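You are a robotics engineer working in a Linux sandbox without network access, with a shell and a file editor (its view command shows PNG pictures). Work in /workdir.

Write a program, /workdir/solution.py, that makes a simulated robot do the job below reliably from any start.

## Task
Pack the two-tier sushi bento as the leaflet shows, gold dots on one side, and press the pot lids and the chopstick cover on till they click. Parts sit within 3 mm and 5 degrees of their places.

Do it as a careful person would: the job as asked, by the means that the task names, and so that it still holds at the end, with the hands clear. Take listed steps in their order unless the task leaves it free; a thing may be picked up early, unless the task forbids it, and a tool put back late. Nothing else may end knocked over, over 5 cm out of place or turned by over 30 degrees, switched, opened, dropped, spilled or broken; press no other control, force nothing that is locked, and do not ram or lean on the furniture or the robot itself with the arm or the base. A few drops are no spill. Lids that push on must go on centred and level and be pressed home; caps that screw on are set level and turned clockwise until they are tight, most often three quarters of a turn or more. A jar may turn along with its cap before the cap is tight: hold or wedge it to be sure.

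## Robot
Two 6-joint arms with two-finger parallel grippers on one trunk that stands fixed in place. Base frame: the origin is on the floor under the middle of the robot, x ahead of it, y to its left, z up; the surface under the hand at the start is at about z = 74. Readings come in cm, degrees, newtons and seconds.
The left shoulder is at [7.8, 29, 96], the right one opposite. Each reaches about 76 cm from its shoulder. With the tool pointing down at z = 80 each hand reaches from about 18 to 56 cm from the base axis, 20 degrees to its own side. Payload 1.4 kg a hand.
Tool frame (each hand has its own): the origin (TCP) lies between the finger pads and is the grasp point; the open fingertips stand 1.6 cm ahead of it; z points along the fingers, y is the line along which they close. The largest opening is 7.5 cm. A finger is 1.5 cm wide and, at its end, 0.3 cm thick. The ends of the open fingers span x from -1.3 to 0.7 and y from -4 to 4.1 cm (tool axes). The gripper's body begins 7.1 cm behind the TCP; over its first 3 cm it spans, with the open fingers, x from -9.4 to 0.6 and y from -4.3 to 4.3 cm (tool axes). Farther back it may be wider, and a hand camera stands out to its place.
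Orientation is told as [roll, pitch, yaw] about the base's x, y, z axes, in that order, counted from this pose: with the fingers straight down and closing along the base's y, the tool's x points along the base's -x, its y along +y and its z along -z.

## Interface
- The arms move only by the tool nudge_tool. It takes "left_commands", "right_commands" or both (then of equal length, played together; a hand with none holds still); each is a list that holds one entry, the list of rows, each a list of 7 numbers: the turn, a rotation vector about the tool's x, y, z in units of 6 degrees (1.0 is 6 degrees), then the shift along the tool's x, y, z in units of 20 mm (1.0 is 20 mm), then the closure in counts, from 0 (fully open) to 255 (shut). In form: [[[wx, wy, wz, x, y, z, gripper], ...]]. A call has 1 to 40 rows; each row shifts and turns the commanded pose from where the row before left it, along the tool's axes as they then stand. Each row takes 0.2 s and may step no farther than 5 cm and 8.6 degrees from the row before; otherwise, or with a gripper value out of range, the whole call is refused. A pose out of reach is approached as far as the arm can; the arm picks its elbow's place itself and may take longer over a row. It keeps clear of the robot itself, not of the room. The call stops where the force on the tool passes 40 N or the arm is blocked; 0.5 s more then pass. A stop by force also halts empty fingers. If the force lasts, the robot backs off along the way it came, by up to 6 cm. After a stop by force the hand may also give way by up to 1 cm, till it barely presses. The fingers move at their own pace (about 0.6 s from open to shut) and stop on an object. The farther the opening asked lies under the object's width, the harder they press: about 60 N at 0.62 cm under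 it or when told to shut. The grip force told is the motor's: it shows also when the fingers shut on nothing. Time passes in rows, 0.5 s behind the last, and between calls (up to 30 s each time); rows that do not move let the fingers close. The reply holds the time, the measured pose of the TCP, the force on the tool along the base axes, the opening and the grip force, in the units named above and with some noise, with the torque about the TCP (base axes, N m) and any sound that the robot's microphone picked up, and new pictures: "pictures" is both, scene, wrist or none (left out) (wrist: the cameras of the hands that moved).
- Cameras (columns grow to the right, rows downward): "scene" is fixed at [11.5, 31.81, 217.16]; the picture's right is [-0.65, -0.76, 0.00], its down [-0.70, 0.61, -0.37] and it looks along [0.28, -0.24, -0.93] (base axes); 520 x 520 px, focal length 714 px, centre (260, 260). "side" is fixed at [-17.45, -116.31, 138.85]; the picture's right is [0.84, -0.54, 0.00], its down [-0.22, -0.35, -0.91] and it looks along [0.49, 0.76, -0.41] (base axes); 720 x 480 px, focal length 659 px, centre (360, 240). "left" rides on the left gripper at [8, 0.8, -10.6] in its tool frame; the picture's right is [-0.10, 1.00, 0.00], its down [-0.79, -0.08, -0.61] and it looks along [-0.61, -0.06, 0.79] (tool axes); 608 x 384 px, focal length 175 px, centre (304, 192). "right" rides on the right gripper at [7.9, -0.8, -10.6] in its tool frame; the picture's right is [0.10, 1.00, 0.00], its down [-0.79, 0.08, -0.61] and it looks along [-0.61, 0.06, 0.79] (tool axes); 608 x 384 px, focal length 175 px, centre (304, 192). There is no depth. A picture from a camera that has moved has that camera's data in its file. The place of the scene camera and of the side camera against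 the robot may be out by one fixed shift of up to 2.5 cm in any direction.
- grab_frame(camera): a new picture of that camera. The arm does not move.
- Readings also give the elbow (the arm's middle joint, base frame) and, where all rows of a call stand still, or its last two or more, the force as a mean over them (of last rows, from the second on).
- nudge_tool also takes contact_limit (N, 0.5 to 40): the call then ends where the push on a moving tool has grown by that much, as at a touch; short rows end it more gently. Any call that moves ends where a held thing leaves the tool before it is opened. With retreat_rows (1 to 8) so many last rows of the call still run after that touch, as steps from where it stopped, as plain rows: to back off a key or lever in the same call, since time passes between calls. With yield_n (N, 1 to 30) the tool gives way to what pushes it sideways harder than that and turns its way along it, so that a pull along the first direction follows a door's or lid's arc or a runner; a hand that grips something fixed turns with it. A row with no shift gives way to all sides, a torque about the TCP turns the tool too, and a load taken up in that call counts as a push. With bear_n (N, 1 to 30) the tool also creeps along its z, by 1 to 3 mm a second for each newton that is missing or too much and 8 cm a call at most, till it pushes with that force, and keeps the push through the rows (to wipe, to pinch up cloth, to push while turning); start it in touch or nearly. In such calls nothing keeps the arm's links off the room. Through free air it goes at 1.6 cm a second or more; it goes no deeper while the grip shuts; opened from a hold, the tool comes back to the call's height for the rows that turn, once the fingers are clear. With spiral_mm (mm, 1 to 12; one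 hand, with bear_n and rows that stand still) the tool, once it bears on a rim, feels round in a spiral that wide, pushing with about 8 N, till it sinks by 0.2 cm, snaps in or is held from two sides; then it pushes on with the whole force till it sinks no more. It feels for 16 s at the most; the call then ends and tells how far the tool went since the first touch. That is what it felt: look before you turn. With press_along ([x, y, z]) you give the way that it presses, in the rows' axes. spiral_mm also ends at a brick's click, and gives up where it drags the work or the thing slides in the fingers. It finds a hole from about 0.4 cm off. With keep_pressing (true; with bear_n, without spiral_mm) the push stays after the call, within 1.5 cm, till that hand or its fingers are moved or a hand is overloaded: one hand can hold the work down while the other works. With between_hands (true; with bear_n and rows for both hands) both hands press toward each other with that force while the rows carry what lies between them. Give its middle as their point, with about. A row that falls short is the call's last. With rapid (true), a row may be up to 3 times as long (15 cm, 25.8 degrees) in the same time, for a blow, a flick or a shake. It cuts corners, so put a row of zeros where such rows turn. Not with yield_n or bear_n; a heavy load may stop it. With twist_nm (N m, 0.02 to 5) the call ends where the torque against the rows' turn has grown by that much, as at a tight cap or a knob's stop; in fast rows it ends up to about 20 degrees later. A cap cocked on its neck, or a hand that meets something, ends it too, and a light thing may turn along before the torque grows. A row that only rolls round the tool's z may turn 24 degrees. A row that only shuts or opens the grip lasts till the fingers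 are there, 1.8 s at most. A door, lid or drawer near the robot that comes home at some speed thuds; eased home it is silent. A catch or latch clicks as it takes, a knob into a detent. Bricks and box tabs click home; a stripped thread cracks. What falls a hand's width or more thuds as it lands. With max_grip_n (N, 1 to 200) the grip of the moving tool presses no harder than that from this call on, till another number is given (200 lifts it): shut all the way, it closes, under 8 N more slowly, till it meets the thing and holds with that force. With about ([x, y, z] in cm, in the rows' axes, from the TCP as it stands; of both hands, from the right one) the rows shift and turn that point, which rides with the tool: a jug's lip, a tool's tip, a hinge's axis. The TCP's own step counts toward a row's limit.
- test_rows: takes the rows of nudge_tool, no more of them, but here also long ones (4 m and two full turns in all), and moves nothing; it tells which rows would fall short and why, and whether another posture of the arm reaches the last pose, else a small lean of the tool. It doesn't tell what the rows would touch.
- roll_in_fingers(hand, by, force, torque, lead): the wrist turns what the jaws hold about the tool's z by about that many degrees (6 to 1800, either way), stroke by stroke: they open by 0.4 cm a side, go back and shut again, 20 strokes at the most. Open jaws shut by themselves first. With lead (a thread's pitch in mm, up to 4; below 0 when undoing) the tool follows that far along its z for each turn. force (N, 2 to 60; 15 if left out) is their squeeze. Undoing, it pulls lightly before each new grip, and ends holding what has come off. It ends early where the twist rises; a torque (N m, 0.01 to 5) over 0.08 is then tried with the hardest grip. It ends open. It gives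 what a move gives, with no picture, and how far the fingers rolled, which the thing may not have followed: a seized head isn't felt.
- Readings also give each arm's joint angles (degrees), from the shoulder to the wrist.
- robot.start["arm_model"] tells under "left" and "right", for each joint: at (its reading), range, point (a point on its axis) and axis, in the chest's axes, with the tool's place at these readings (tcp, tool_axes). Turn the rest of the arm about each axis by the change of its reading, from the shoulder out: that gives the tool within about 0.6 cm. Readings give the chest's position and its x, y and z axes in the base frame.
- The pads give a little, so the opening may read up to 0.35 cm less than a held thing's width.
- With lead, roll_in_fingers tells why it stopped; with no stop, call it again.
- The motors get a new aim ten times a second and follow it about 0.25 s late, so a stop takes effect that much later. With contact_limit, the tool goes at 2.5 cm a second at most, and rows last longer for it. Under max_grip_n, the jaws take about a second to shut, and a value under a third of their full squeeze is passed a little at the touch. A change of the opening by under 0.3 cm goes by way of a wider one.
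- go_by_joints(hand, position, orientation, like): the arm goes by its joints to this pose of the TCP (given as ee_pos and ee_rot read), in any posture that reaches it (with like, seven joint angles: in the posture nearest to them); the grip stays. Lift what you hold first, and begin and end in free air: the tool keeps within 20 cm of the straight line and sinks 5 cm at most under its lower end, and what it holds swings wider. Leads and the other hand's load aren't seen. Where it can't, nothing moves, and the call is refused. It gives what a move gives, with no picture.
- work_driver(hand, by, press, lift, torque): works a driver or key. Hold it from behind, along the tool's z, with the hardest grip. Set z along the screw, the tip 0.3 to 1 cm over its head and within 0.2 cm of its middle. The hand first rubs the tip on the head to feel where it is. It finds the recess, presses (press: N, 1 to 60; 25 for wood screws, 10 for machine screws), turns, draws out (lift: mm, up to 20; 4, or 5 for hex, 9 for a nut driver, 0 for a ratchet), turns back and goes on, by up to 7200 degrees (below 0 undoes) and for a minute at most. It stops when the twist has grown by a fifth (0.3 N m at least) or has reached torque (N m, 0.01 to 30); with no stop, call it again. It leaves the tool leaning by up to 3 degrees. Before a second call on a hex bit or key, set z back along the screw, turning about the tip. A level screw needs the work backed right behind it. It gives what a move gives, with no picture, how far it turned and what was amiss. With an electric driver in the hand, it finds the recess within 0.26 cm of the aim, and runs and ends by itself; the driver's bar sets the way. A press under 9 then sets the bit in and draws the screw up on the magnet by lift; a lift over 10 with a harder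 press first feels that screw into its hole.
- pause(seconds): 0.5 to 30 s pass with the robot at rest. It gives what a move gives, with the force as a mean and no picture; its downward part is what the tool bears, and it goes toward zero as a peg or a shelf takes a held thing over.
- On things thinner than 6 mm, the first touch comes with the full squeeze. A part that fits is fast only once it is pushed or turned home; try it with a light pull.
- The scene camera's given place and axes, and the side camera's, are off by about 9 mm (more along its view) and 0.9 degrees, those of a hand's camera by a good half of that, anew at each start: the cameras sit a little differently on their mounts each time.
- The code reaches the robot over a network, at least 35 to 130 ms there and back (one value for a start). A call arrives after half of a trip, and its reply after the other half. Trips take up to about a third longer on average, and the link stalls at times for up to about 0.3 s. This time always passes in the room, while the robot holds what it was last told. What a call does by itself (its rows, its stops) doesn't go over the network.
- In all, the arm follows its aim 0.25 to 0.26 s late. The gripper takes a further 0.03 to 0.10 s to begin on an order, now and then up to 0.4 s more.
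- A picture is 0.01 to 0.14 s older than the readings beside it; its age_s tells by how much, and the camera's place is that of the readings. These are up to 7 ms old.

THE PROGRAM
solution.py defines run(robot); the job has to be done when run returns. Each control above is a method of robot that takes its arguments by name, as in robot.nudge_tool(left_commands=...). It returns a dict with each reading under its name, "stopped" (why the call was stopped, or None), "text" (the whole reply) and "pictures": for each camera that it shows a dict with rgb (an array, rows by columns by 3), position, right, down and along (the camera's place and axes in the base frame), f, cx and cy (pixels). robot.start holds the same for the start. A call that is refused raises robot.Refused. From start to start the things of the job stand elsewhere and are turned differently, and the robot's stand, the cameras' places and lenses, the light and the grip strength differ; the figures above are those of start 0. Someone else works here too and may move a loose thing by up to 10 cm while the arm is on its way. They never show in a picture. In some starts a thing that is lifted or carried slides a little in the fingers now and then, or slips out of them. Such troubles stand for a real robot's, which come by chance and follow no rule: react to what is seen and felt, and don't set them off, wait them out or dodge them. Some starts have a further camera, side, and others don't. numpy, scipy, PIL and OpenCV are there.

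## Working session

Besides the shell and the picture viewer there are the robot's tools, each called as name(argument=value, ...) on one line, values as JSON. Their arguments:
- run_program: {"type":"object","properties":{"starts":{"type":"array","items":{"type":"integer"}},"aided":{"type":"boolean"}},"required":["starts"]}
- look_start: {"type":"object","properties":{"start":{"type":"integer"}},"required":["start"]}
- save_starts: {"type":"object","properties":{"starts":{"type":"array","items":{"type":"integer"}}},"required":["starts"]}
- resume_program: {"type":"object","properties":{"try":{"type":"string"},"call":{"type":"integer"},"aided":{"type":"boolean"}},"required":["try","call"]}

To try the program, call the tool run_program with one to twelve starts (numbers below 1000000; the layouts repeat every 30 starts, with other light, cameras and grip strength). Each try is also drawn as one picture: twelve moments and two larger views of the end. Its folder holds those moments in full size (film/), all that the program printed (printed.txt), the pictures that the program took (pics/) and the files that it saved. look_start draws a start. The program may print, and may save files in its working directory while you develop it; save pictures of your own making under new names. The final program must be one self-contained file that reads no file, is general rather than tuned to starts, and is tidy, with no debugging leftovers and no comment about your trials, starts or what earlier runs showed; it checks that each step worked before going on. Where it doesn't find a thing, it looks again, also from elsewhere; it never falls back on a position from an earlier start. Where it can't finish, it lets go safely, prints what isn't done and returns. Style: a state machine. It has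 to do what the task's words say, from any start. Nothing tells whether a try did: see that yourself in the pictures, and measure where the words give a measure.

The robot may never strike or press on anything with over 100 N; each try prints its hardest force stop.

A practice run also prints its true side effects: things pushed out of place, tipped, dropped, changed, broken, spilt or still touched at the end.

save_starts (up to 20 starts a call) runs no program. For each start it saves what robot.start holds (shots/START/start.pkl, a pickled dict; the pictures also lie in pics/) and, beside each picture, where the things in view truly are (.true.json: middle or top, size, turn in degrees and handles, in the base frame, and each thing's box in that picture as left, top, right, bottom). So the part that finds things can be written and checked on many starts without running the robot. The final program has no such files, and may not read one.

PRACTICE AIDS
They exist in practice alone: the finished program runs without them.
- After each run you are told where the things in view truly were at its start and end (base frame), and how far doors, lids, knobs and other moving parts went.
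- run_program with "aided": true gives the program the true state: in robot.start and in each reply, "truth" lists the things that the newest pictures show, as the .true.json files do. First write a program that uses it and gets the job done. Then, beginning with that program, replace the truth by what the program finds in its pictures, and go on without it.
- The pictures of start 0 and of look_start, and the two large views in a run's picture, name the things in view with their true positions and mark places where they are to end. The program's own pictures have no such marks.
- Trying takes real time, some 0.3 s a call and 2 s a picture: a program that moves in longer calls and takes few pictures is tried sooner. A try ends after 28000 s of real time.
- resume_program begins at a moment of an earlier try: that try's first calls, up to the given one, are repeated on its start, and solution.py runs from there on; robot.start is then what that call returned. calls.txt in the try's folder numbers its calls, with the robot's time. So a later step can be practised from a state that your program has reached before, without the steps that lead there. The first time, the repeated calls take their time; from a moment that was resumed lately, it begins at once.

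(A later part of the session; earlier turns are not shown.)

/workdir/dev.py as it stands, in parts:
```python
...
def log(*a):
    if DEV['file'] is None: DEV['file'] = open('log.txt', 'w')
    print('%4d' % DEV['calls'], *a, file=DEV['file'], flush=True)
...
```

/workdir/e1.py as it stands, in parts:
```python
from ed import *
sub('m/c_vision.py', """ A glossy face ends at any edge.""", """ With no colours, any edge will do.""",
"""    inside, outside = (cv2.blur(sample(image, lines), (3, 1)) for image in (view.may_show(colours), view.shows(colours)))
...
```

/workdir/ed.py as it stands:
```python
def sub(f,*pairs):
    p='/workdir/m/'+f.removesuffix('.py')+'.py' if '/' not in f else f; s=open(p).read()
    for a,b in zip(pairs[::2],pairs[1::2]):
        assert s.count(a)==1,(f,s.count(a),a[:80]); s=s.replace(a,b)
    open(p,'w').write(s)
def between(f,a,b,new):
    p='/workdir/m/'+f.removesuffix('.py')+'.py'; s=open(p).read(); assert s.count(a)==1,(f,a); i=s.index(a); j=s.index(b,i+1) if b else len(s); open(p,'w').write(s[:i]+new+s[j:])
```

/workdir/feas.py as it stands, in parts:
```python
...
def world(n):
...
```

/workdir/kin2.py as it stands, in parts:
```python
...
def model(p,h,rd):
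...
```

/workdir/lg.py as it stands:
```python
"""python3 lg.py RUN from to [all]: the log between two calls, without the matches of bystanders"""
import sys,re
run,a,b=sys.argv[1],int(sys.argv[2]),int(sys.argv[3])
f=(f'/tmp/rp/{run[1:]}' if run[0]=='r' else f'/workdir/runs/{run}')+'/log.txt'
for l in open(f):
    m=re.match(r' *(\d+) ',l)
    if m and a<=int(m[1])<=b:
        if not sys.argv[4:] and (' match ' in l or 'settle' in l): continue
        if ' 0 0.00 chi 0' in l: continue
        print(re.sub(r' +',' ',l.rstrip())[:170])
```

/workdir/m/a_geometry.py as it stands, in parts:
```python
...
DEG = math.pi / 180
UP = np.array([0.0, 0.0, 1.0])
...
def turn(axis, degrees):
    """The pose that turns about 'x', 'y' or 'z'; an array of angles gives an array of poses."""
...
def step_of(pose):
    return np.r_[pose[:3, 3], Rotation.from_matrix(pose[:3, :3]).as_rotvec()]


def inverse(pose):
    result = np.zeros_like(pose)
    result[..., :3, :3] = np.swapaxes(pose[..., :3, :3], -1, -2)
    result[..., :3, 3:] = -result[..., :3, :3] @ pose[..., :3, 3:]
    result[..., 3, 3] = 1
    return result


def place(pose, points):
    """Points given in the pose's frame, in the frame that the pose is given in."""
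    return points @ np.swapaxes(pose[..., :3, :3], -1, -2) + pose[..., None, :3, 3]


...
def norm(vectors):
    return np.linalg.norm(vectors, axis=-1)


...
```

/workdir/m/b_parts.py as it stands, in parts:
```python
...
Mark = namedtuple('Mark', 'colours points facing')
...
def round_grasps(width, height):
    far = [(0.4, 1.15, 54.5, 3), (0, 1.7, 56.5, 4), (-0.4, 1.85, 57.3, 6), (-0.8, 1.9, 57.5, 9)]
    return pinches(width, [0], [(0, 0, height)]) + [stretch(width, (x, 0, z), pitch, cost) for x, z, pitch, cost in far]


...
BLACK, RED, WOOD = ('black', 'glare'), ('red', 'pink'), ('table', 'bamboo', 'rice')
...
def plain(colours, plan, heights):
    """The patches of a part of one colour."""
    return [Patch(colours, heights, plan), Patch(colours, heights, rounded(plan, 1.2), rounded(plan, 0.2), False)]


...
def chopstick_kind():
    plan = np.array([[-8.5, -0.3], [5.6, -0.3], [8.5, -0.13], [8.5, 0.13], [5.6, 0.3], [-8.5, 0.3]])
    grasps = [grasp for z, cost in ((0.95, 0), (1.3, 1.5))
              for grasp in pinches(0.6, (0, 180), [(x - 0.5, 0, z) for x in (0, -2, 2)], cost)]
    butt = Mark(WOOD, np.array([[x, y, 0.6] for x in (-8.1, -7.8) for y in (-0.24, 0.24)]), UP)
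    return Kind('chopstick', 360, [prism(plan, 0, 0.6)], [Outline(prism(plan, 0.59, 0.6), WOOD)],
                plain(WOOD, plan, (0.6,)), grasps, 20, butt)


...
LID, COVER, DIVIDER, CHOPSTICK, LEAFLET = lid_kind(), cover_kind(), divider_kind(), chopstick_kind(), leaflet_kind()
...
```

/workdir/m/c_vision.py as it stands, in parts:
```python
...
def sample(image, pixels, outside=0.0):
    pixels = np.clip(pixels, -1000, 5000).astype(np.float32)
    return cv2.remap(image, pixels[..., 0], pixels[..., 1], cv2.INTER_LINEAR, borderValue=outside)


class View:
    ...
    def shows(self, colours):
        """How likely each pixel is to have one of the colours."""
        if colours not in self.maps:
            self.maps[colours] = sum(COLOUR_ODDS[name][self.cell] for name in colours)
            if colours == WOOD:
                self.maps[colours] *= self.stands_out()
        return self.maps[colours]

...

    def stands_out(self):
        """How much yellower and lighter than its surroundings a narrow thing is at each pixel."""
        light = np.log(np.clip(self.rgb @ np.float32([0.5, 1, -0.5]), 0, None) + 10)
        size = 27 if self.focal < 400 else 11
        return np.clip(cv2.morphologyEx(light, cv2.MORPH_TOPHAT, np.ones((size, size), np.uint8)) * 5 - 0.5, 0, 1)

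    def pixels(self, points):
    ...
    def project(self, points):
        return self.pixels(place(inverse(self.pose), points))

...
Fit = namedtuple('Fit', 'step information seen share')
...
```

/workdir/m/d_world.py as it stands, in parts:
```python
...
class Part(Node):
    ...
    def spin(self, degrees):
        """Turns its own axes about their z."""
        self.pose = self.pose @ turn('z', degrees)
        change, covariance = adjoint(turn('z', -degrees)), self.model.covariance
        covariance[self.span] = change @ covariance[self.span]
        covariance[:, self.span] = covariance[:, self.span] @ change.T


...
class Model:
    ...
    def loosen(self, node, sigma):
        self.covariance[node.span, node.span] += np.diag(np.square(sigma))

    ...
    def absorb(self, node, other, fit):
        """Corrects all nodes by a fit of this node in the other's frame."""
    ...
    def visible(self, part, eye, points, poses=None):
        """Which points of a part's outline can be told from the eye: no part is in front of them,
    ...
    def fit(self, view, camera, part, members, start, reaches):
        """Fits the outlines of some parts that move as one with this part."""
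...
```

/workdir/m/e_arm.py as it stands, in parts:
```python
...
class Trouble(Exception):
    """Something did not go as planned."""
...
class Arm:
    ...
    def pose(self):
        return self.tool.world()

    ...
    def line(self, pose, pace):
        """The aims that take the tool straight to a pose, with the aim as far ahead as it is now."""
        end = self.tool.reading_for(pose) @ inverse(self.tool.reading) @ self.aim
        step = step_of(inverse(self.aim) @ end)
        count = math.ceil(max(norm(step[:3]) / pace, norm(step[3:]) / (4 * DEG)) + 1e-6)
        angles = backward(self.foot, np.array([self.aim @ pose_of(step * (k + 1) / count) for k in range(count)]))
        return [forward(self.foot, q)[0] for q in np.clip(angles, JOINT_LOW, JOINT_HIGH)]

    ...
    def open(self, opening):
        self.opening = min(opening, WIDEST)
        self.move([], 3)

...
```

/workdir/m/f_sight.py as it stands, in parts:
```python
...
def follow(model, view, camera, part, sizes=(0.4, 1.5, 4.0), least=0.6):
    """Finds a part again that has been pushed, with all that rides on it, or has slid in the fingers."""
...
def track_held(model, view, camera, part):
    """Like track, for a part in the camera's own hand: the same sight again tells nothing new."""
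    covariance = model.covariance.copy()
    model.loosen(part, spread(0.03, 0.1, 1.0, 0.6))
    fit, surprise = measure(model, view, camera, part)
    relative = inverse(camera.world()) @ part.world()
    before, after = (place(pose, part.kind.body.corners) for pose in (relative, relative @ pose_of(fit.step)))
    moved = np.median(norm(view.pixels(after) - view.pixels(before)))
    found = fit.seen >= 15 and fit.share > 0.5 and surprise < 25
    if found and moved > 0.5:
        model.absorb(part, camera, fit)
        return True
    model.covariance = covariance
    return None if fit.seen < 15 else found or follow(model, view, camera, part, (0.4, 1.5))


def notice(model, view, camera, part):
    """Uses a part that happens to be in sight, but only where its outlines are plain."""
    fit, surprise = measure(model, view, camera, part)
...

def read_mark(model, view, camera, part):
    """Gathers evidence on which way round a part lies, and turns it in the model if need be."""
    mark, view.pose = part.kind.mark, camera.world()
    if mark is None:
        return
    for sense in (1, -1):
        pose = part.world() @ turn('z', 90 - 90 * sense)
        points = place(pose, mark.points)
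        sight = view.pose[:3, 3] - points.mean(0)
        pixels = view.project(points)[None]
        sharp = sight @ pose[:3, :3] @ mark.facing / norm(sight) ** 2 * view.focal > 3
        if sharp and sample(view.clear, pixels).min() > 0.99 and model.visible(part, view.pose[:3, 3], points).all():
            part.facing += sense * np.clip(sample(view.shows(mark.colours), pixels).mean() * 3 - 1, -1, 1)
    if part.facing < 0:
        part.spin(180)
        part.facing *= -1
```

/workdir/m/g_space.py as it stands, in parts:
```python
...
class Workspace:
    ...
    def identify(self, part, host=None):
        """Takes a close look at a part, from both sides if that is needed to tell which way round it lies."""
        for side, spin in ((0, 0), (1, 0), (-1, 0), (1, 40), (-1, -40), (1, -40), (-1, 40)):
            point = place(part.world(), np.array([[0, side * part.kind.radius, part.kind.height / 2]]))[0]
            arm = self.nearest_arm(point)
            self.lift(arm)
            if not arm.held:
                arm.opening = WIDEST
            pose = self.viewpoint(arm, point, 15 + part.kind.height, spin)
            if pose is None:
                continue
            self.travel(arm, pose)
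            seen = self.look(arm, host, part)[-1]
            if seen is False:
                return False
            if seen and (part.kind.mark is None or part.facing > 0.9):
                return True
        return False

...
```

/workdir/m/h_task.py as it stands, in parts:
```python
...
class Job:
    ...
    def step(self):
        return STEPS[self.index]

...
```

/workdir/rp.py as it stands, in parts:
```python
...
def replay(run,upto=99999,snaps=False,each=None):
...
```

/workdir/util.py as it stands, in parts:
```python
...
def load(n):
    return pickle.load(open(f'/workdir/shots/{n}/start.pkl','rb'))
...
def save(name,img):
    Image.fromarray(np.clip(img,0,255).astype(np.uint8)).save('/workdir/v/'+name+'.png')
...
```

View /workdir/v/a.png

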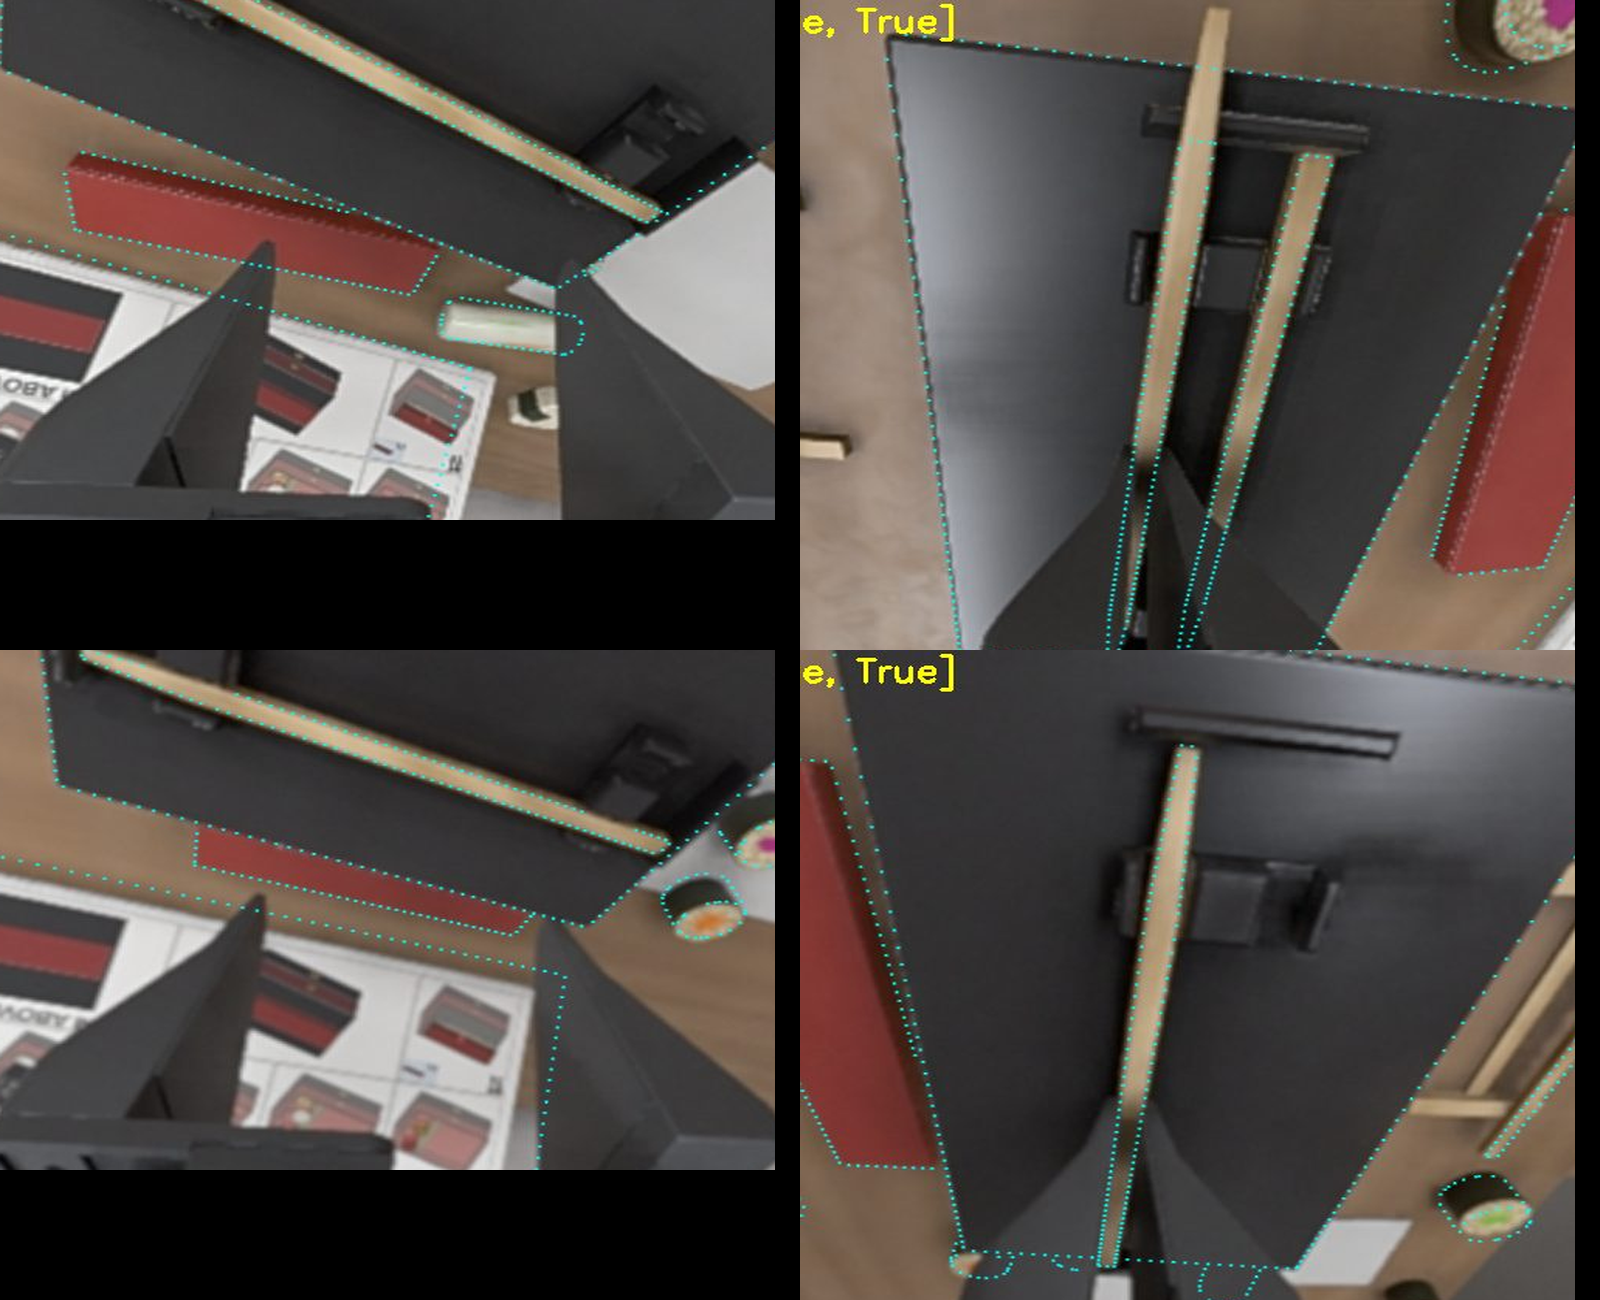

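```bash
cd /workdir && grep -n "snap\|TROUBLE\|move " runs/021_start5/log.txt | awk '$2>=145 && $2<=216' | cut -c1-110; grep "found chopstick \[" runs/021_start{5,8}/log.txt | cut -c1-100;  python - <<'E'
from PIL import Image
W=Image.new('RGB',(1824,1152))
for i,(r,n) in enumerate([('8',69),('8',70),('5',39),('5',47)]):
    im=Image.open(f'/workdir/runs/021_start{r}/s{n:03d}.jpg').resize((912,576),Image.LANCZOS); W.paste(im,(912*(i%2),576*(i//2)))
W.save('v/a.png')
E
```

```text
436: 145   snap 39 ['red tier', 'lid'] [None, True]
452: 147   snap 40 ['chopstick'] [True]
454: 147 move chopstick right 1.7 lid [-0.55  0.    1.55  0.   -4.97  0.  ]
463: 149   snap 41 ['chopstick'] [True]
484: 164   snap 42 ['chopstick'] [True]
495: 168   snap 43 ['chopstick'] [True]
498: 169 TROUBLE the right arm stopped: right hand out of reach, approached as far as the arm can
518: 176   snap 44 ['chopstick'] [True]
524: 179 move chopstick right 12.3 lid [ -2.45  -0.     1.9    7.81  -0.   178.9 ]
535: 182   snap 45 ['chopstick'] [True]
548: 189   snap 46 ['chopstick'] [True]
558: 192   snap 47 ['chopstick'] [True]
569: 198   snap 48 ['chopstick'] [True]
581: 201   snap 49 ['chopstick', 'lid'] [True, True]
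598: 207   snap 50 ['chopstick', 'lid'] [True, True]
614: 215   snap 51 ['chopstick', 'lid'] [True, True]
runs/021_start5/log.txt:  20 found chopstick [  0.76  31.63 -28.77  84.  ]
runs/021_start5/log.txt:  20 found chopstick [  0.73  27.89 -28.77  84.  ]
runs/021_start8/log.txt:  20 found chopstick [ 0.78 28.11 -9.85 90.  ]
runs/021_start8/log.txt:  20 found chopstick [ 0.76 24.59 -9.85 90.  ]
```

View /workdir/v/a.png

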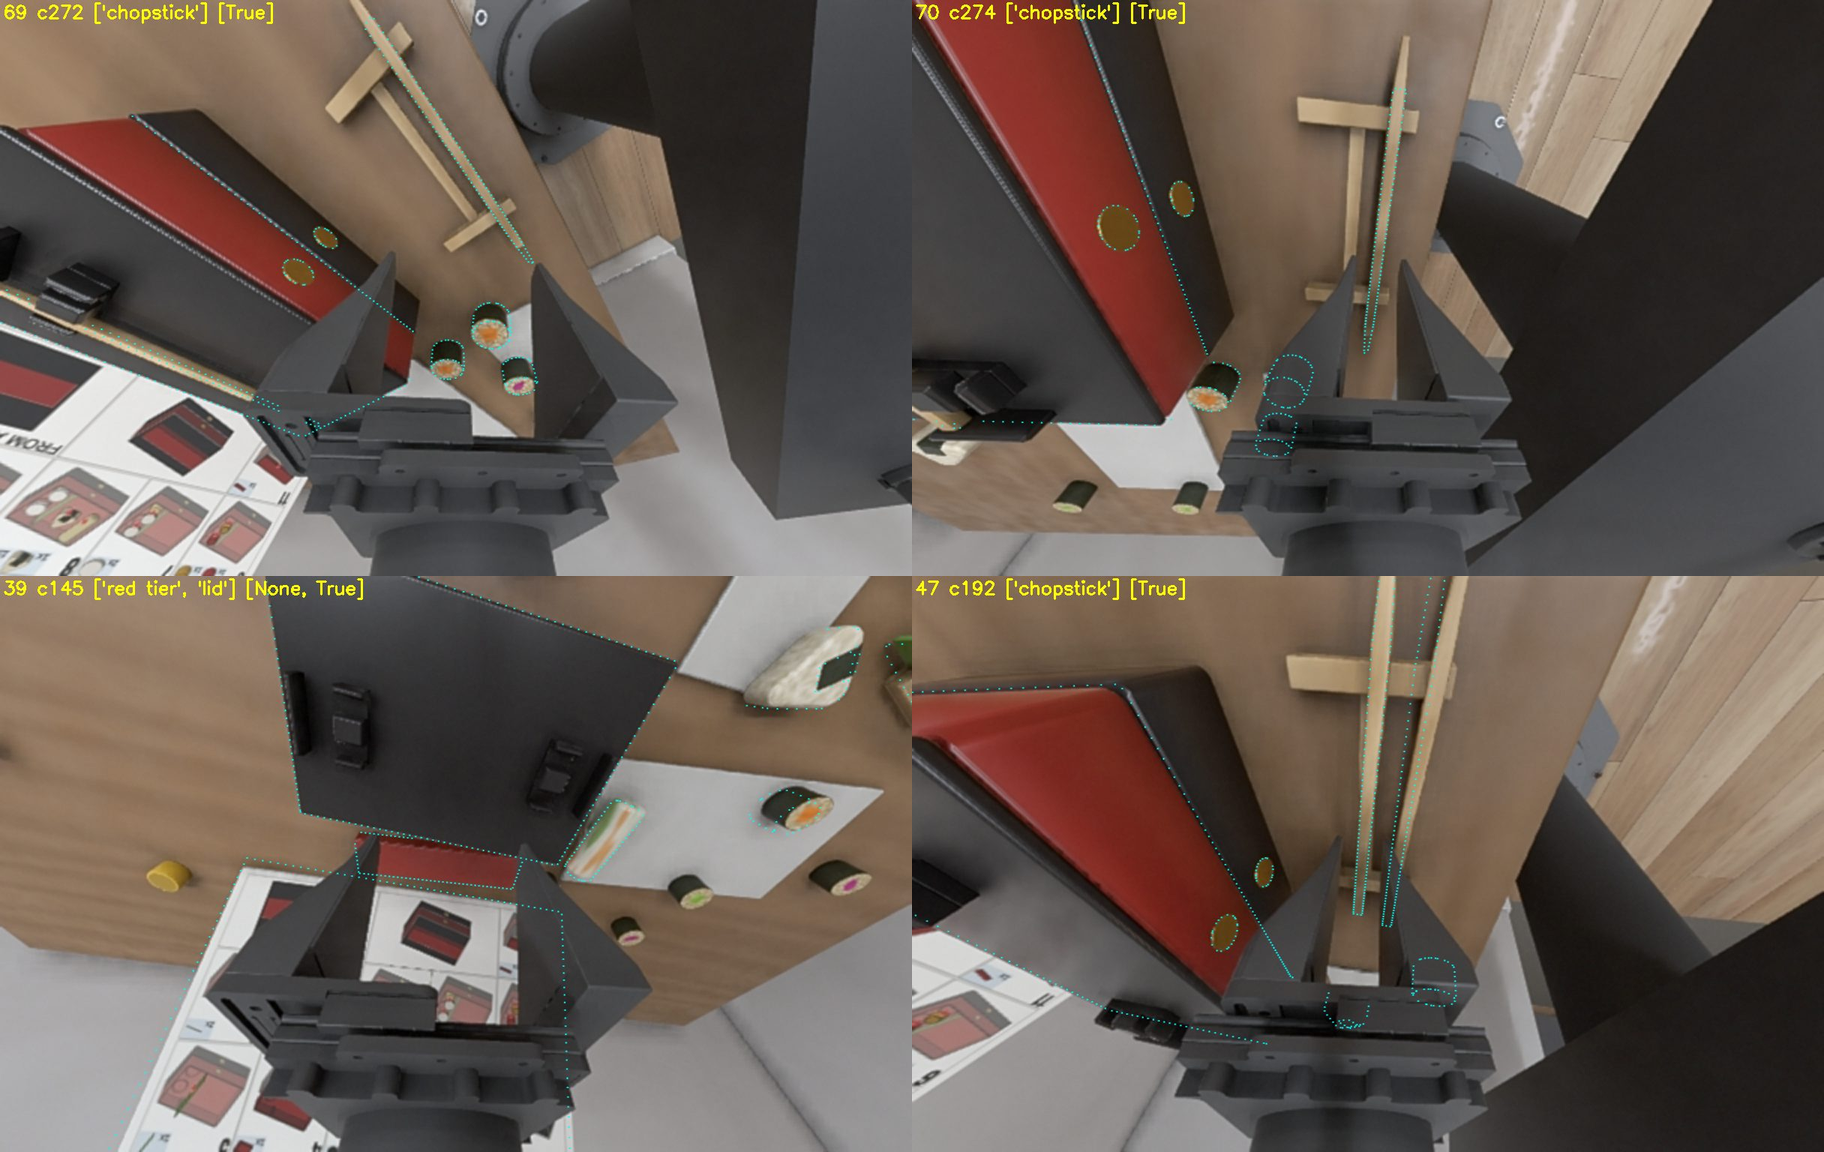

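```bash
cd /workdir && python lg.py 021_start5 147 200 all | grep -v "match\|TRUTH" | cut -c1-210 | head -80; python - <<'E'
import pickle
L=pickle.load(open('/workdir/runs/021_start5/replies.pkl','rb'))
for n,a,o in L:
    if o['call'] in (169,): print(o['text'][:1500])
E
```

```text
 147 snap 40 ['chopstick'] [True]
 147 STATE PLAN 20 chopstick real 264
 147 move chopstick right 1.7 lid [-0.55 0. 1.55 0. -4.97 0. ]
 147 STATE APPROACH 20 chopstick real 265
 147 route 0.3 0 2
 148 swing right 19 [ 7.02 7.32 111.19 64.38 6.33 79.64] lead [-0.01 0.13 -0.27]
 149 snap 41 ['chopstick'] [True]
 149 settle [-0.09 -0.04 0.01 0.39 -0.29 0.35] [ 0. 0.12 -0.27]
 150 descend 8.64 aside 0.07 lead 0.26 [0.2, 0.5, -0.6]
 151 descend 8.05 aside 0.04 lead 0.26 [-0.2, -0.2, 1.1]
 152 descend 7.42 aside 0.08 lead 0.22 [0.0, -1.1, 0.4]
 153 descend 6.80 aside 0.04 lead 0.20 [0.2, -0.9, 0.8]
 154 descend 6.18 aside 0.07 lead 0.19 [0.1, -0.1, 0.2]
 155 descend 5.69 aside 0.04 lead 0.29 [-0.1, -0.4, 0.2]
 156 descend 5.06 aside 0.02 lead 0.26 [-0.8, 0.2, 0.1]
 157 descend 4.53 aside 0.06 lead 0.33 [0.7, 0.0, 0.5]
 158 descend 3.84 aside 0.07 lead 0.25 [0.5, 0.0, 0.4]
 159 descend 3.24 aside 0.14 lead 0.24 [0.1, 0.6, 1.1]
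 160 descend 2.70 aside 0.04 lead 0.30 [0.2, -0.2, -0.5]
 161 descend 2.09 aside 0.03 lead 0.30 [0.0, 0.3, 0.6]
 162 descend 1.48 aside 0.05 lead 0.28 [0.1, -0.8, 0.2]
 163 descend 0.73 aside 0.13 lead 0.13 [0.3, -0.4, -0.1]
 164 snap 42 ['chopstick'] [True]
 164 settle [-0.15 0.18 0.01 -0.42 0.14 -0. ] [-0.04 -0.08 -0.13]
 165 settle [-0.06 0. 0.07 -0.12 0.05 -0.12] [-0.03 -0.15 -0.07]
 166 descend 0.25 aside 0.05 lead 0.24 [0.7, -0.4, 0.2]
 167 descend -0.07 aside 0.14 lead 0.18 [0.8, 0.8, 0.7]
 167 STATE GRASP 20 chopstick real 282
 168 snap 43 ['chopstick'] [True]
 168 settle [ -1.04 -0.14 0.16 15.29 -0.39 178.33] [ 0.04 -0.13 -0.17]
 169 REPLY None [] {'right hand out of reach, approached as far as the arm can': 'row 24 (row 24: joint 6 at its end (1 is at the shoulder); short by 0.3 cm and 7.0 degre
 169 TROUBLE the right arm stopped: right hand out of reach, approached as far as the arm can
 169 STATE RECOVER 20 chopstick real 287
 170 route 0.3 0 10
 171 swing right 40 [-84.44 -20.21 105.27 84.95 -0.19 0.04] lead [-0.11 -0.1 0.06]
 171 route 0.3 0 0
 172 swing left 21 [-84.91 -20.05 105.21 85.04 -0.08 0.11] lead [ 0.01 -0.1 0.08]
 173 STATE CHOOSE 20 chopstick real 297
 173 STATE LOCATE 20 chopstick real 297
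 173 route 0.3 0 0
 174 swing left 21 [ 11.89 -35.12 111.92 87.69 0.17 -0.09] lead [-0.14 -0.06 -0.07]
 174 route 0.3 0 0
 175 swing right 21 [ 2.66 5.74 112.17 54.5 0.42 2.42] lead [-0.13 -0.09 -0.17]
 176 snap 44 ['chopstick'] [True]
 176 STATE PLAN 20 chopstick real 303
 176 route 0.3 0 0
 177 swing right 21 [-84.23 -20.14 105.25 84.8 -0.5 -0.56] lead [-0.14 -0.03 0.07]
 177 route 0.3 0 0
 178 swing left 21 [-84.79 -20.18 105.2 85.38 -0.12 -0.11] lead [-0.02 -0.25 0.04]
 179 move chopstick right 12.3 lid [ -2.45 -0. 1.9 7.81 -0. 178.9 ]
 179 STATE APPROACH 20 chopstick real 345
 179 route 0.3 0 0
 180 swing left 21 [ 11.76 -34.75 111.55 88.01 0.36 0.23] lead [-0.15 -0.06 -0.16]
 180 route 0.3 0 7
 181 swing right 35 [ 13.31 6. 129.98 37.43 4.86 71.14] lead [ 0.03 -0.03 -0.15]
 182 snap 45 ['chopstick'] [True]
 182 settle [ 0.1 0.03 -0.02 0.09 -1.5 -0.66] [ 0.04 -0.03 -0.15]
 183 settle [ 0.09 0.23 0.12 -0.35 -0.23 -0.35] [0.23 0.02 0. ]
 184 settle [-0.07 -0.11 -0.02 0.19 0.05 0.13] [ 0.1 -0.02 -0.04]
 185 descend 2.79 aside 0.13 lead 0.12 [-0.3, -0.5, 0.4]
 186 descend 2.18 aside 0.06 lead 0.11 [1.0, 0.0, 0.7]
 187 descend 1.63 aside 0.09 lead 0.16 [0.0, 0.6, -0.1]
 188 descend 0.99 aside 0.10 lead 0.13 [0.8, 0.7, 0.3]
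 189 snap 46 ['chopstick'] [True]
 189 settle [-0.02 -0.01 0. -0.01 0.47 -0.38] [-0.01 0.04 -0.13]
 190 descend 0.44 aside 0.04 lead 0.14 [-1.0, -0.2, 0.4]
 191 descend 0.01 aside 0.08 lead 0.14 [0.2, 1.3, 0.2]
 191 STATE GRASP 20 chopstick real 373
 192 snap 47 ['chopstick'] [True]
 192 settle [-0.14 0.12 -0.07 0.46 0.31 0.1 ] [-0.09 -0.05 -0.13]
 193 settle [ 0.04 0.25 0.07 -0.16 0.35 0.24] [ 0.13 -0.04 -0.05]
 194 settle [ 0.11 0.1 0.09 -0.26 -0.09 -0.16] [0.21 0.04 0.05]
 195 settle [ 0.06 0.05 0.03 -0.25 0. -0.06] [0.26 0.08 0.09]
 196 width 0.56 0.6 23.7 [-0.05 -0.1 -0.04 0.04 -0.12 -0.05]
 198 snap 48 ['chopstick'] [True]
 198 in hand [ 0.07 0.02 0.03 -0.13 0.53 -0.15]
 198 STATE CARRY 20 chopstick real 389
 199 route 0.3 0 10
 200 swing right 36 [ 0.03 26.02 81. 77.64 -4.75 -87.21] lead [ 0.03 -0.16 -0.27]
 200 STATE SET_DOWN 20 chopstick real 404
clock: 289.5
left_ee_pos: [19.13, 32.82, 98.98]
left_ee_rot: [0.2, -15.0, 12.0]
left_force: [0.3, 0.4, -0.3]
left_moment: [0.03, -0.02, -0.03]
left_width: 7.48
left_gripper_force: 0.0
left_joint angles: [-11.9, -35.0, 0.0, 125.7, 74.3, 90.2, 0.1]
left_elbow: [-7.07, 27.25, 117.4]
right_ee_pos: [29.02, -32.24, 76.8]
right_ee_rot: [6.8, -5.8, 119.8]
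right_force: [1.4, 1.2, -1.1]
right_moment: [0.01, 0.01, -0.05]
right_width: 2.2
right_gripper_force: 0.1
right_joint angles: [2.7, 16.6, 0.0, 140.8, 31.3, 88.0, -117.7]
right_elbow: [15.39, -29.75, 121.3]
right hand out of reach, approached as far as the arm can: row 24 (row 24: joint 6 at its end (1 is at the shoulder); short by 0.3 cm and 7.0 degrees)
right joints allow a turn about the tool's z of: [250.0, 0.0]
chest position: [-0.02, -0.0, 95.99]
chest axes: [[1.0, 0.0, 0.0], [0.0, 1.0, 0.0], [0.0, 0.0, 1.0]]
```

```bash
cd /workdir && cat > prof.py <<'E'
import sys; sys.argv=sys.argv[:]; from rp import *
import rp
rows=[]
def each(sp,call,name,a,r):
    if name!='observe' or (isinstance(r,str) and r=='before'): return
    arm,pic,wanted=a
    for p in wanted:
        if p.kind is CHOPSTICK:
            view=arm.view(pic); view.pose=arm.camera.world()
            along,across=np.arange(-13,13.01,.05),np.arange(-.8,.81,.05)
            pts=place(p.world(),np.stack(np.broadcast_arrays(along[:,None],across,.5),-1)); px=view.project(pts)
            seen=(sample(view.clear,px)[:,6:-6].min(1)>.99)&sp.model.visible(p,view.pose[:3,3],pts[:,16])
            rgb=sample(view.rgb,px).transpose(1,0,2).clip(0,255); w=(sample(view.shows(WOOD),px).T*255)[...,None].repeat(3,2)
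            w[:,~seen,2]=200
            row=np.hstack([rgb,w]).astype(np.uint8).copy(); cv2.putText(row,str(call),(2,14),0,.5,(0,255,255),1)
            for x in (90,430,611,951): row[:4,x]=(255,0,0)
            rows.append(row)
replay(sys.argv[1],int(sys.argv[2]),each=each)
np.save('/tmp/prof_%s.npy'%sys.argv[1],np.vstack(rows))
E
export OMP_NUM_THREADS=1; (python prof.py 021_start8 300 & python prof.py 021_start5 215; wait; python prof.py 021_start3 216 & python prof.py 021_start22 202; wait) ; python - <<'E'
import numpy as np; from PIL import Image
a=np.vstack([np.load('/tmp/prof_021_start%s.npy'%s) for s in (8,)])[-33*16:]; b=np.vstack([np.load('/tmp/prof_021_start%s.npy'%s) for s in (5,3,22)])
im=np.vstack([a,b]); Image.fromarray(im).resize((int(im.shape[1]*1.4),im.shape[0])).save('/workdir/v/a.png'); print(im.shape)
E
```

```text
(1584, 1042, 3)
```

View /workdir/v/a.png

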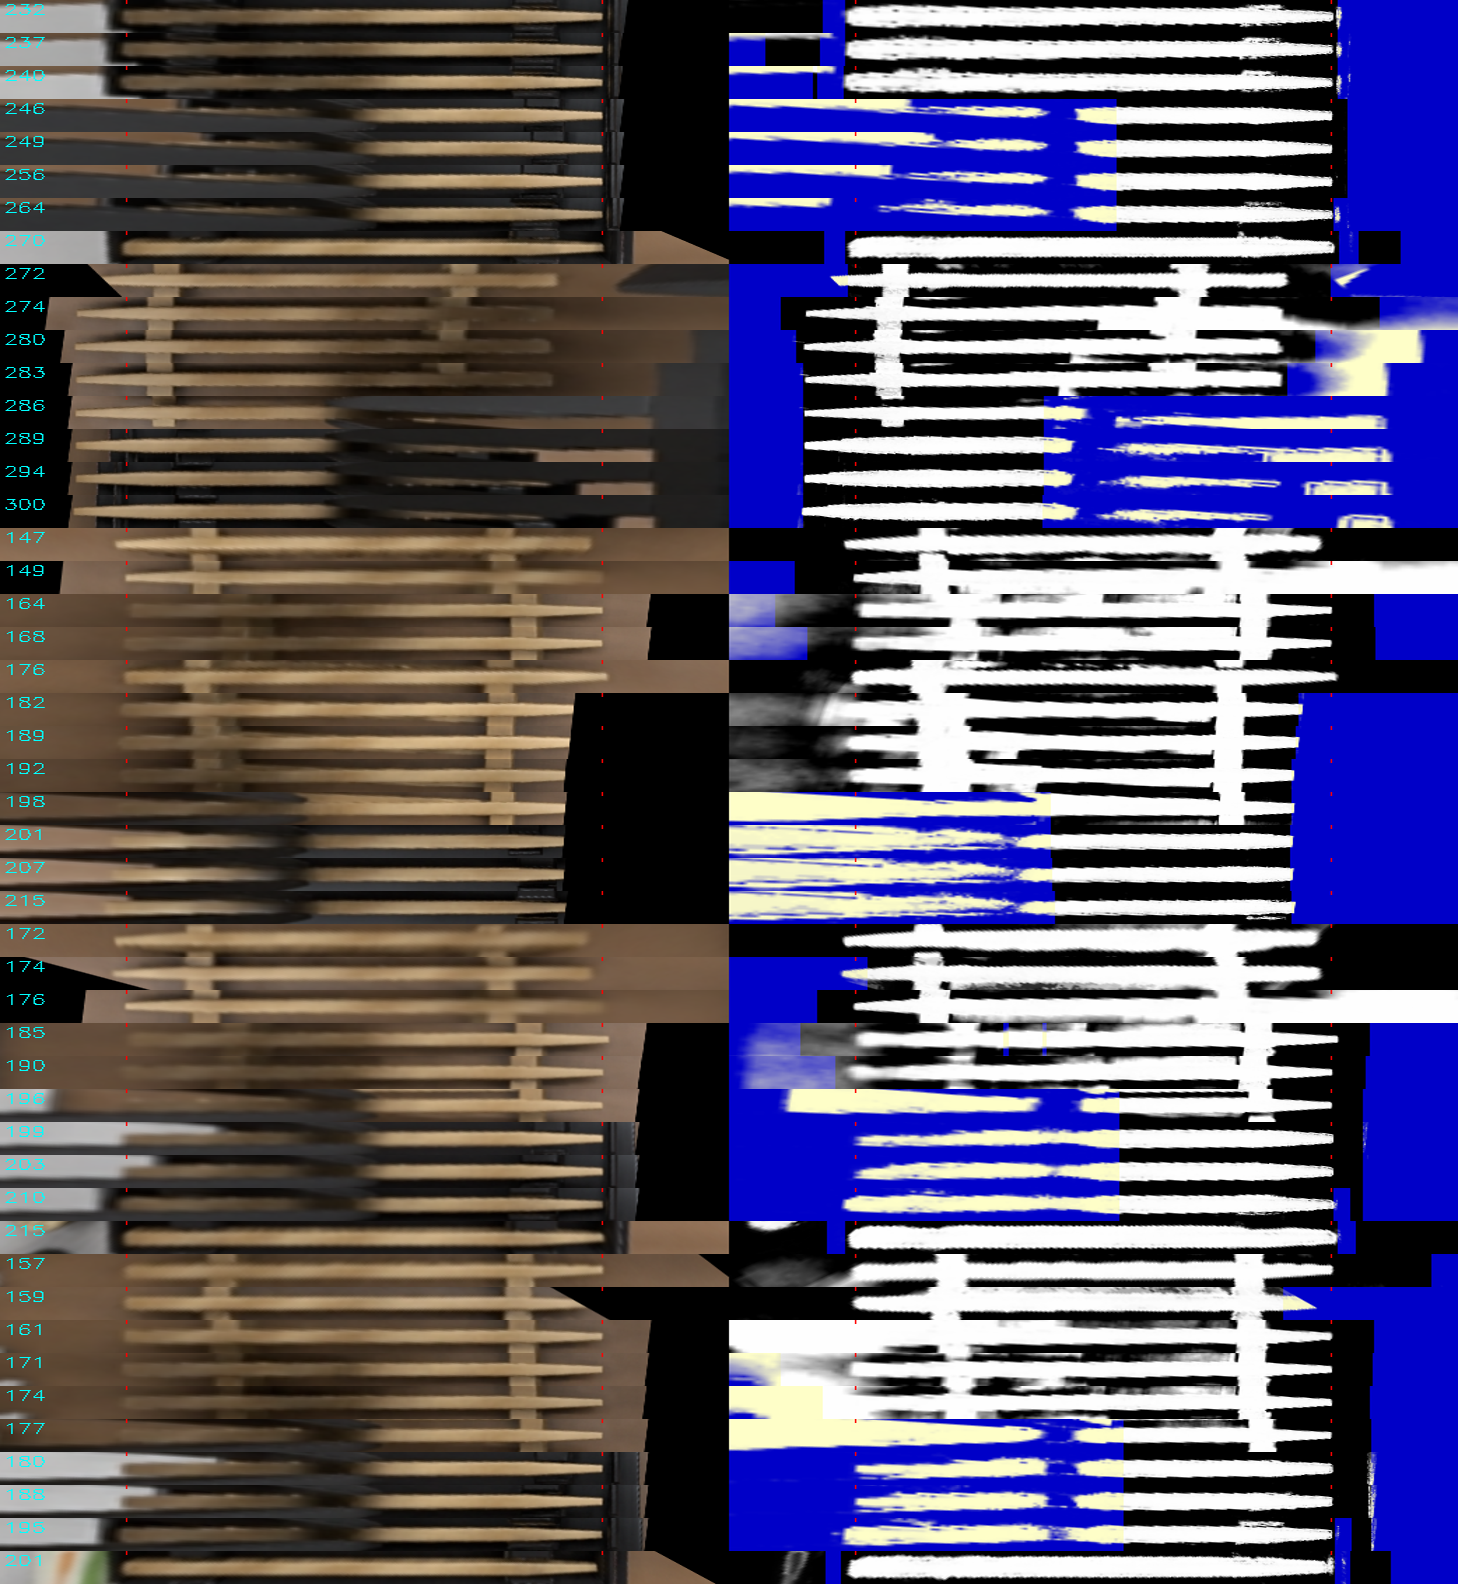

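```bash
cd /workdir && cat > /tmp/e2.py <<'E'
from ed import *
sub('b_parts', '''    butt = Mark(WOOD, np.array([[x, y, 0.6] for x in (-8.1, -7.8) for y in (-0.24, 0.24)]), UP)
''', '', "plain(WOOD, plan, (0.6,)), grasps, 20, butt)", "plain(WOOD, plan, (0.6,)), grasps, 20)",
"for x in (0, -2, 2)], cost)]", "for x in (0, -1, 1)], cost)]", "(x - 0.5, 0, z)", "(x, 0, z)")
sub('c_vision', '''    def stands_out(self):
        """How much yellower and lighter than its surroundings a narrow thing is at each pixel."""
        light = np.log(np.clip(self.rgb @ np.float32([0.5, 1, -0.5]), 0, None) + 10)
        size = 27 if self.focal < 400 else 11
        return np.clip(cv2.morphologyEx(light, cv2.MORPH_TOPHAT, np.ones((size, size), np.uint8)) * 5 - 0.5, 0, 1)
''', '''    def yellowness(self):
        return np.log(np.clip(self.rgb @ np.float32([0.5, 1, -0.5]), 0, None) + 10)

    def stands_out(self):
        """How much yellower and lighter than its surroundings a narrow thing is at each pixel."""
        window = np.ones((27, 27) if self.focal < 400 else (11, 11), np.uint8)
        return np.clip(cv2.morphologyEx(self.yellowness(), cv2.MORPH_TOPHAT, window) * 5 - 0.5, 0, 1)
''')
between('f_sight', 'def read_mark(', None, '''def read_mark(model, view, camera, part):
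    """Gathers evidence on which way round a part lies, and turns it in the model if need be."""
    view.pose = camera.world()
    if part.kind.mark:
        part.facing += mark_shown(model, view, part, 0) - mark_shown(model, view, part, 180)
    elif part.kind is CHOPSTICK:
        part.facing += read_ends(model, view, camera, part)
    if part.facing < 0:
        part.spin(180)
        part.facing *= -1


def mark_shown(model, view, part, angle):
    """From 1 if the mark shows where the part, so turned, would have it, to -1 if it does not; 0 if that is not in sight."""
    mark, pose = part.kind.mark, part.world() @ turn('z', angle)
    points = place(pose, mark.points)
    sight, pixels = view.pose[:3, 3] - points.mean(0), view.project(points)[None]
    sharp = sight @ pose[:3, :3] @ mark.facing / norm(sight) ** 2 * view.focal > 3
    if sharp and sample(view.clear, pixels).min() > 0.99 and model.visible(part, view.pose[:3, 3], points).all():
        return np.clip(sample(view.shows(mark.colours), pixels).mean() * 3 - 1, -1, 1)
    return 0.0


def read_ends(model, view, camera, part):
    """Finds the ends of a chopstick from its width along its line. Tells how sure it is that the tip
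    is where the model has it: from 1 to -1."""
    along, across, shifts = np.arange(-130, 131) / 10, np.arange(-17, 18) / 20, np.arange(-35, 36) / 10
    points = place(part.world(), np.stack(np.broadcast_arrays(along[:, None], across, 0.45), -1))
    pixels = view.project(points)
    seen = (sample(view.clear, pixels).min(1) > 0.99) & model.visible(part, view.pose[:3, 3], points[:, 17] + 0.15 * UP)
    seen &= norm(pixels[:, -1] - pixels[:, 0]) > 10
    light = np.exp(cv2.blur(sample(view.yellowness(), pixels), (1, 3)))
    ground = np.where(across < 0, light[:, :5].mean(1, keepdims=True), light[:, -5:].mean(1, keepdims=True))
    peak = light[:, 14:21].max(1, keepdims=True)
    ridge = (peak > 1.12 * ground).all(1)
    body = ridge & seen & (np.abs(along) < 6)
    if body.sum() < 20:
        return 0.0
    width = ridge * np.clip((light - ground) / np.maximum(peak - ground, 1), 0, 1)[:, 5:-5].sum(1)
    shapes = np.interp(np.array([1, -1])[:, None, None] * (along - shifts[:, None]), (-8.5, 5.6, 8.5), (1, 1, 0.5), 0, 0)
    costs = np.minimum(np.abs(width / np.median(width[body]) - shapes), 0.5) @ seen / 10
    sense, best = np.unravel_index(costs.argmin(), costs.shape)
    log('    ends', sense, shifts[best], costs.min(1), costs[:, np.abs(shifts - shifts[best]) > 0.55].min())  #D
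    if costs[:, np.abs(shifts - shifts[best]) > 0.55].min() < costs.min() + 0.15:
        return 0.0
    if abs(shifts[best]) > 0.25:
        model.loosen(part, np.r_[2 * abs(shifts[best]), np.zeros(5)])
        model.absorb(part, camera, Fit(np.r_[shifts[best], np.zeros(5)], np.diag([25.0, 0, 0, 0, 0, 0]), 0, 0))
    return np.clip((costs[1].min() - costs[0].min()) * 3, -1, 1)
''')
sub('g_space', "            if seen and (part.kind.mark is None or part.facing > 0.9):", "            if seen and (part.facing > 0.9 or not (part.kind.mark or part.kind is CHOPSTICK)):")
sub('e_arm', '''        step = step_of(inverse(self.aim) @ end)
''', '''        step = step_of(inverse(self.aim) @ end)
        if norm(step[3:]) > 25 * DEG:
            raise Trouble(f'the {self.side} hand would have to turn close to things')
''')
sub('f_sight', '''    if found and moved > 0.5:
        model.absorb(part, camera, fit)
        return True
    model.covariance = covariance
    return None if fit.seen < 15 else found or follow(model, view, camera, part, (0.4, 1.5))
''', '''    if found and moved > 0.5:
        model.absorb(part, camera, fit)
    else:
        model.covariance = covariance
    if found:
        read_mark(model, view, camera, part)
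        return True
    return None if fit.seen < 15 else follow(model, view, camera, part, (0.4, 1.5))
''')
E
PYTHONPATH=. python /tmp/e2.py; export OMP_NUM_THREADS=1; (python rp.py 021_start8 300 & python rp.py 021_start5 215; wait; python rp.py 021_start3 216 & python rp.py 021_start22 202; wait); for s in 8 5 3 22; do echo $s; grep -h "ends" /tmp/rp/021_start$s/log.txt | awk '{printf "%s:%s %s [%s %s %s] | ", $1,$3,$4,$5,$6,substr($7,1,4)} END{print ""}' ; done
```

```text
8
42:1 0.0 [[2.32 1.01] 1.65] | 42:1 -1.5 [[1.59 1.02] 1.28] | 149:0 0.0 [[1.19 2.46] 1.76] | 149:0 -0.1 [[1.13 2.24] 1.55] | 151:0 0.0 [[1.35 2.8 ]] | 151:0 0.0 [[0.6 1.2] 0.91] | 159:0 0.0 [[0.42 1.15] 0.77] | 159:0 0.0 [[0.62 1.15] 0.96] | 162:0 0.0 [[0.45 1.28] 0.92] | 162:0 0.0 [[0.61 1.13] 0.98] | 167:0 0.0 [[0.3 0.89] 0.72] | 167:0 0.0 [[0.61 1.16] 0.95] | 169:0 0.1 [[0.12 0.79] 0.62] | 175:0 0.1 [[0.11 0.85] 0.60] | 184:0 0.0 [[0.27 0.91] 0.63] | 190:0 0.0 [[1.03 2.03] 1.20] | 192:0 0.0 [[1.11 2.07] 1.26] | 194:0 -0.1 [[0.64 1.89] 1.06] | 200:0 0.0 [[0.19 0.91] 0.40] | 203:0 0.1 [[0.15 0.85] 0.39] | 208:0 0.1 [[0.09 0.81] 0.58] | 211:0 0.1 [[0.11 0.79] 0.56] | 215:0 0.1 [[0.12 0.86] 0.61] | 222:0 0.0 [[0.24 0.95] 0.43] | 228:0 0.1 [[0.92 1.97] 1.14] | 230:0 0.0 [[0.91 1.86] 1.11] | 232:0 0.0 [[0.73 1.93] 1.18] | 237:0 0.1 [[0.23 0.93] 0.46] | 240:0 0.1 [[0.21 0.87] 0.43] | 246:0 0.1 [[0.12 0.84] 0.58] | 249:0 0.1 [[0.21 0.88] 0.52] | 256:0 0.1 [[0.12 0.85] 0.57] | 264:0 0.0 [[0.21 0.94] 0.43] | 270:0 0.1 [[0.92 1.9 ]] | 272:0 -0.1 [[1.26 2. ]] | 274:0 3.5 [[2.04 2.35] 2.33] | 280:0 -3.5 [[0.38 1.04] 0.72] | 283:0 0.0 [[0.49 1.3 ]] | 286:1 -0.9 [[1.13 0.49] 0.73] | 289:1 -0.2 [[0.71 0.11] 0.30] | 289:0 -0.6 [[0.34 0.75] 0.34] | 294:1 -0.2 [[0.73 0.13] 0.33] | 294:0 -0.6 [[0.33 0.78] 0.32] |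 300:1 -0.4 [[0.68 0.14] 0.35] | 300:0 -0.5 [[0.35 0.83] 0.39] | 
5
95:1 -0.4 [[1.81 1.35] 1.64] | 95:1 0.1 [[1. 0.38] 0.73] | 101:0 0.0 [[1.18 1.66] 1.46] | 101:0 -0.1 [[0.43 1.1 ]] | 108:0 0.0 [[0.66 1.18] 1.00] | 108:0 -0.1 [[0.26 0.88] 0.64] | 113:0 0.0 [[1.33 1.81] 1.64] | 113:0 -0.1 [[0.36 1.03] 0.69] | 147:0 0.0 [[1.15 2.29] 1.79] | 147:0 -0.1 [[1.28 2.48] 1.94] | 149:0 0.0 [[1.08 2.53] 1.76] | 149:0 0.0 [[0.75 1.45] 1.07] | 164:0 0.0 [[0.62 1.83] 1.21] | 164:0 0.0 [[0.39 1.08] 0.69] | 168:0 0.0 [[0.52 1.81] 1.13] | 168:0 0.0 [[0.32 0.99] 0.65] | 176:0 0.3 [[1.34 2.29] 1.86] | 182:0 -0.6 [[0.91 1.23] 1.06] | 189:0 -0.4 [[1.08 1.85] 1.27] | 192:0 -0.4 [[1. 1.84] 1.21] | 198:0 -0.7 [[0.91 1.36] 0.97] | 201:0 -0.1 [[0.2 0.39] 0.29] | 207:0 -0.1 [[0.17 0.36] 0.26] | 215:0 -0.4 [[0.19 0.52] 0.33] | 
3
172:1 -0.5 [[1.86 1.04] 1.70] | 174:0 -0.1 [[1.04 1.74] 1.37] | 174:1 -1.9 [[1.15 0.6 ]] | 176:0 -0.1 [[1.32 2.78] 1.95] | 176:0 0.0 [[0.57 1.25] 0.91] | 185:0 0.0 [[0.42 1.14] 0.79] | 185:0 0.0 [[0.57 1.13] 0.97] | 190:0 -0.1 [[0.44 1.19] 0.77] | 190:0 0.0 [[0.6 1.07] 0.90] | 196:0 0.0 [[0.4 0.75] 0.60] | 196:0 0.0 [[0.57 1.18] 0.98] | 199:0 0.1 [[0.07 0.81] 0.61] | 203:0 0.1 [[0.13 0.79] 0.61] | 210:0 0.0 [[0.19 0.87] 0.60] | 215:0 0.1 [[1.09 2.05] 1.29] | 
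22
157:1 0.0 [[2.34 1.09] 1.70] | 157:1 -0.4 [[2.41 1.37] 1.83] | 159:0 -0.1 [[0.77 1.46] 1.05] | 159:0 -0.1 [[0.66 1.23] 0.90] | 161:0 -0.1 [[1.26 2.68] 1.97] | 161:0 0.0 [[0.4 1.08] 0.67] | 171:0 -0.1 [[0.48 1.5 ]] | 171:0 0.0 [[0.6 1.25] 0.90] | 174:0 -0.1 [[0.57 1.95] 1.25] | 174:0 0.0 [[0.49 1.07] 0.84] | 177:0 0.0 [[0.27 0.88] 0.71] | 177:0 0.0 [[0.6 1.27] 0.89] | 180:0 0.1 [[0.08 0.8 ]] | 188:0 0.0 [[0.09 0.77] 0.59] | 195:0 0.1 [[0.1 0.85] 0.37] | 201:0 -0.1 [[0.97 2.09] 1.37] | 
```

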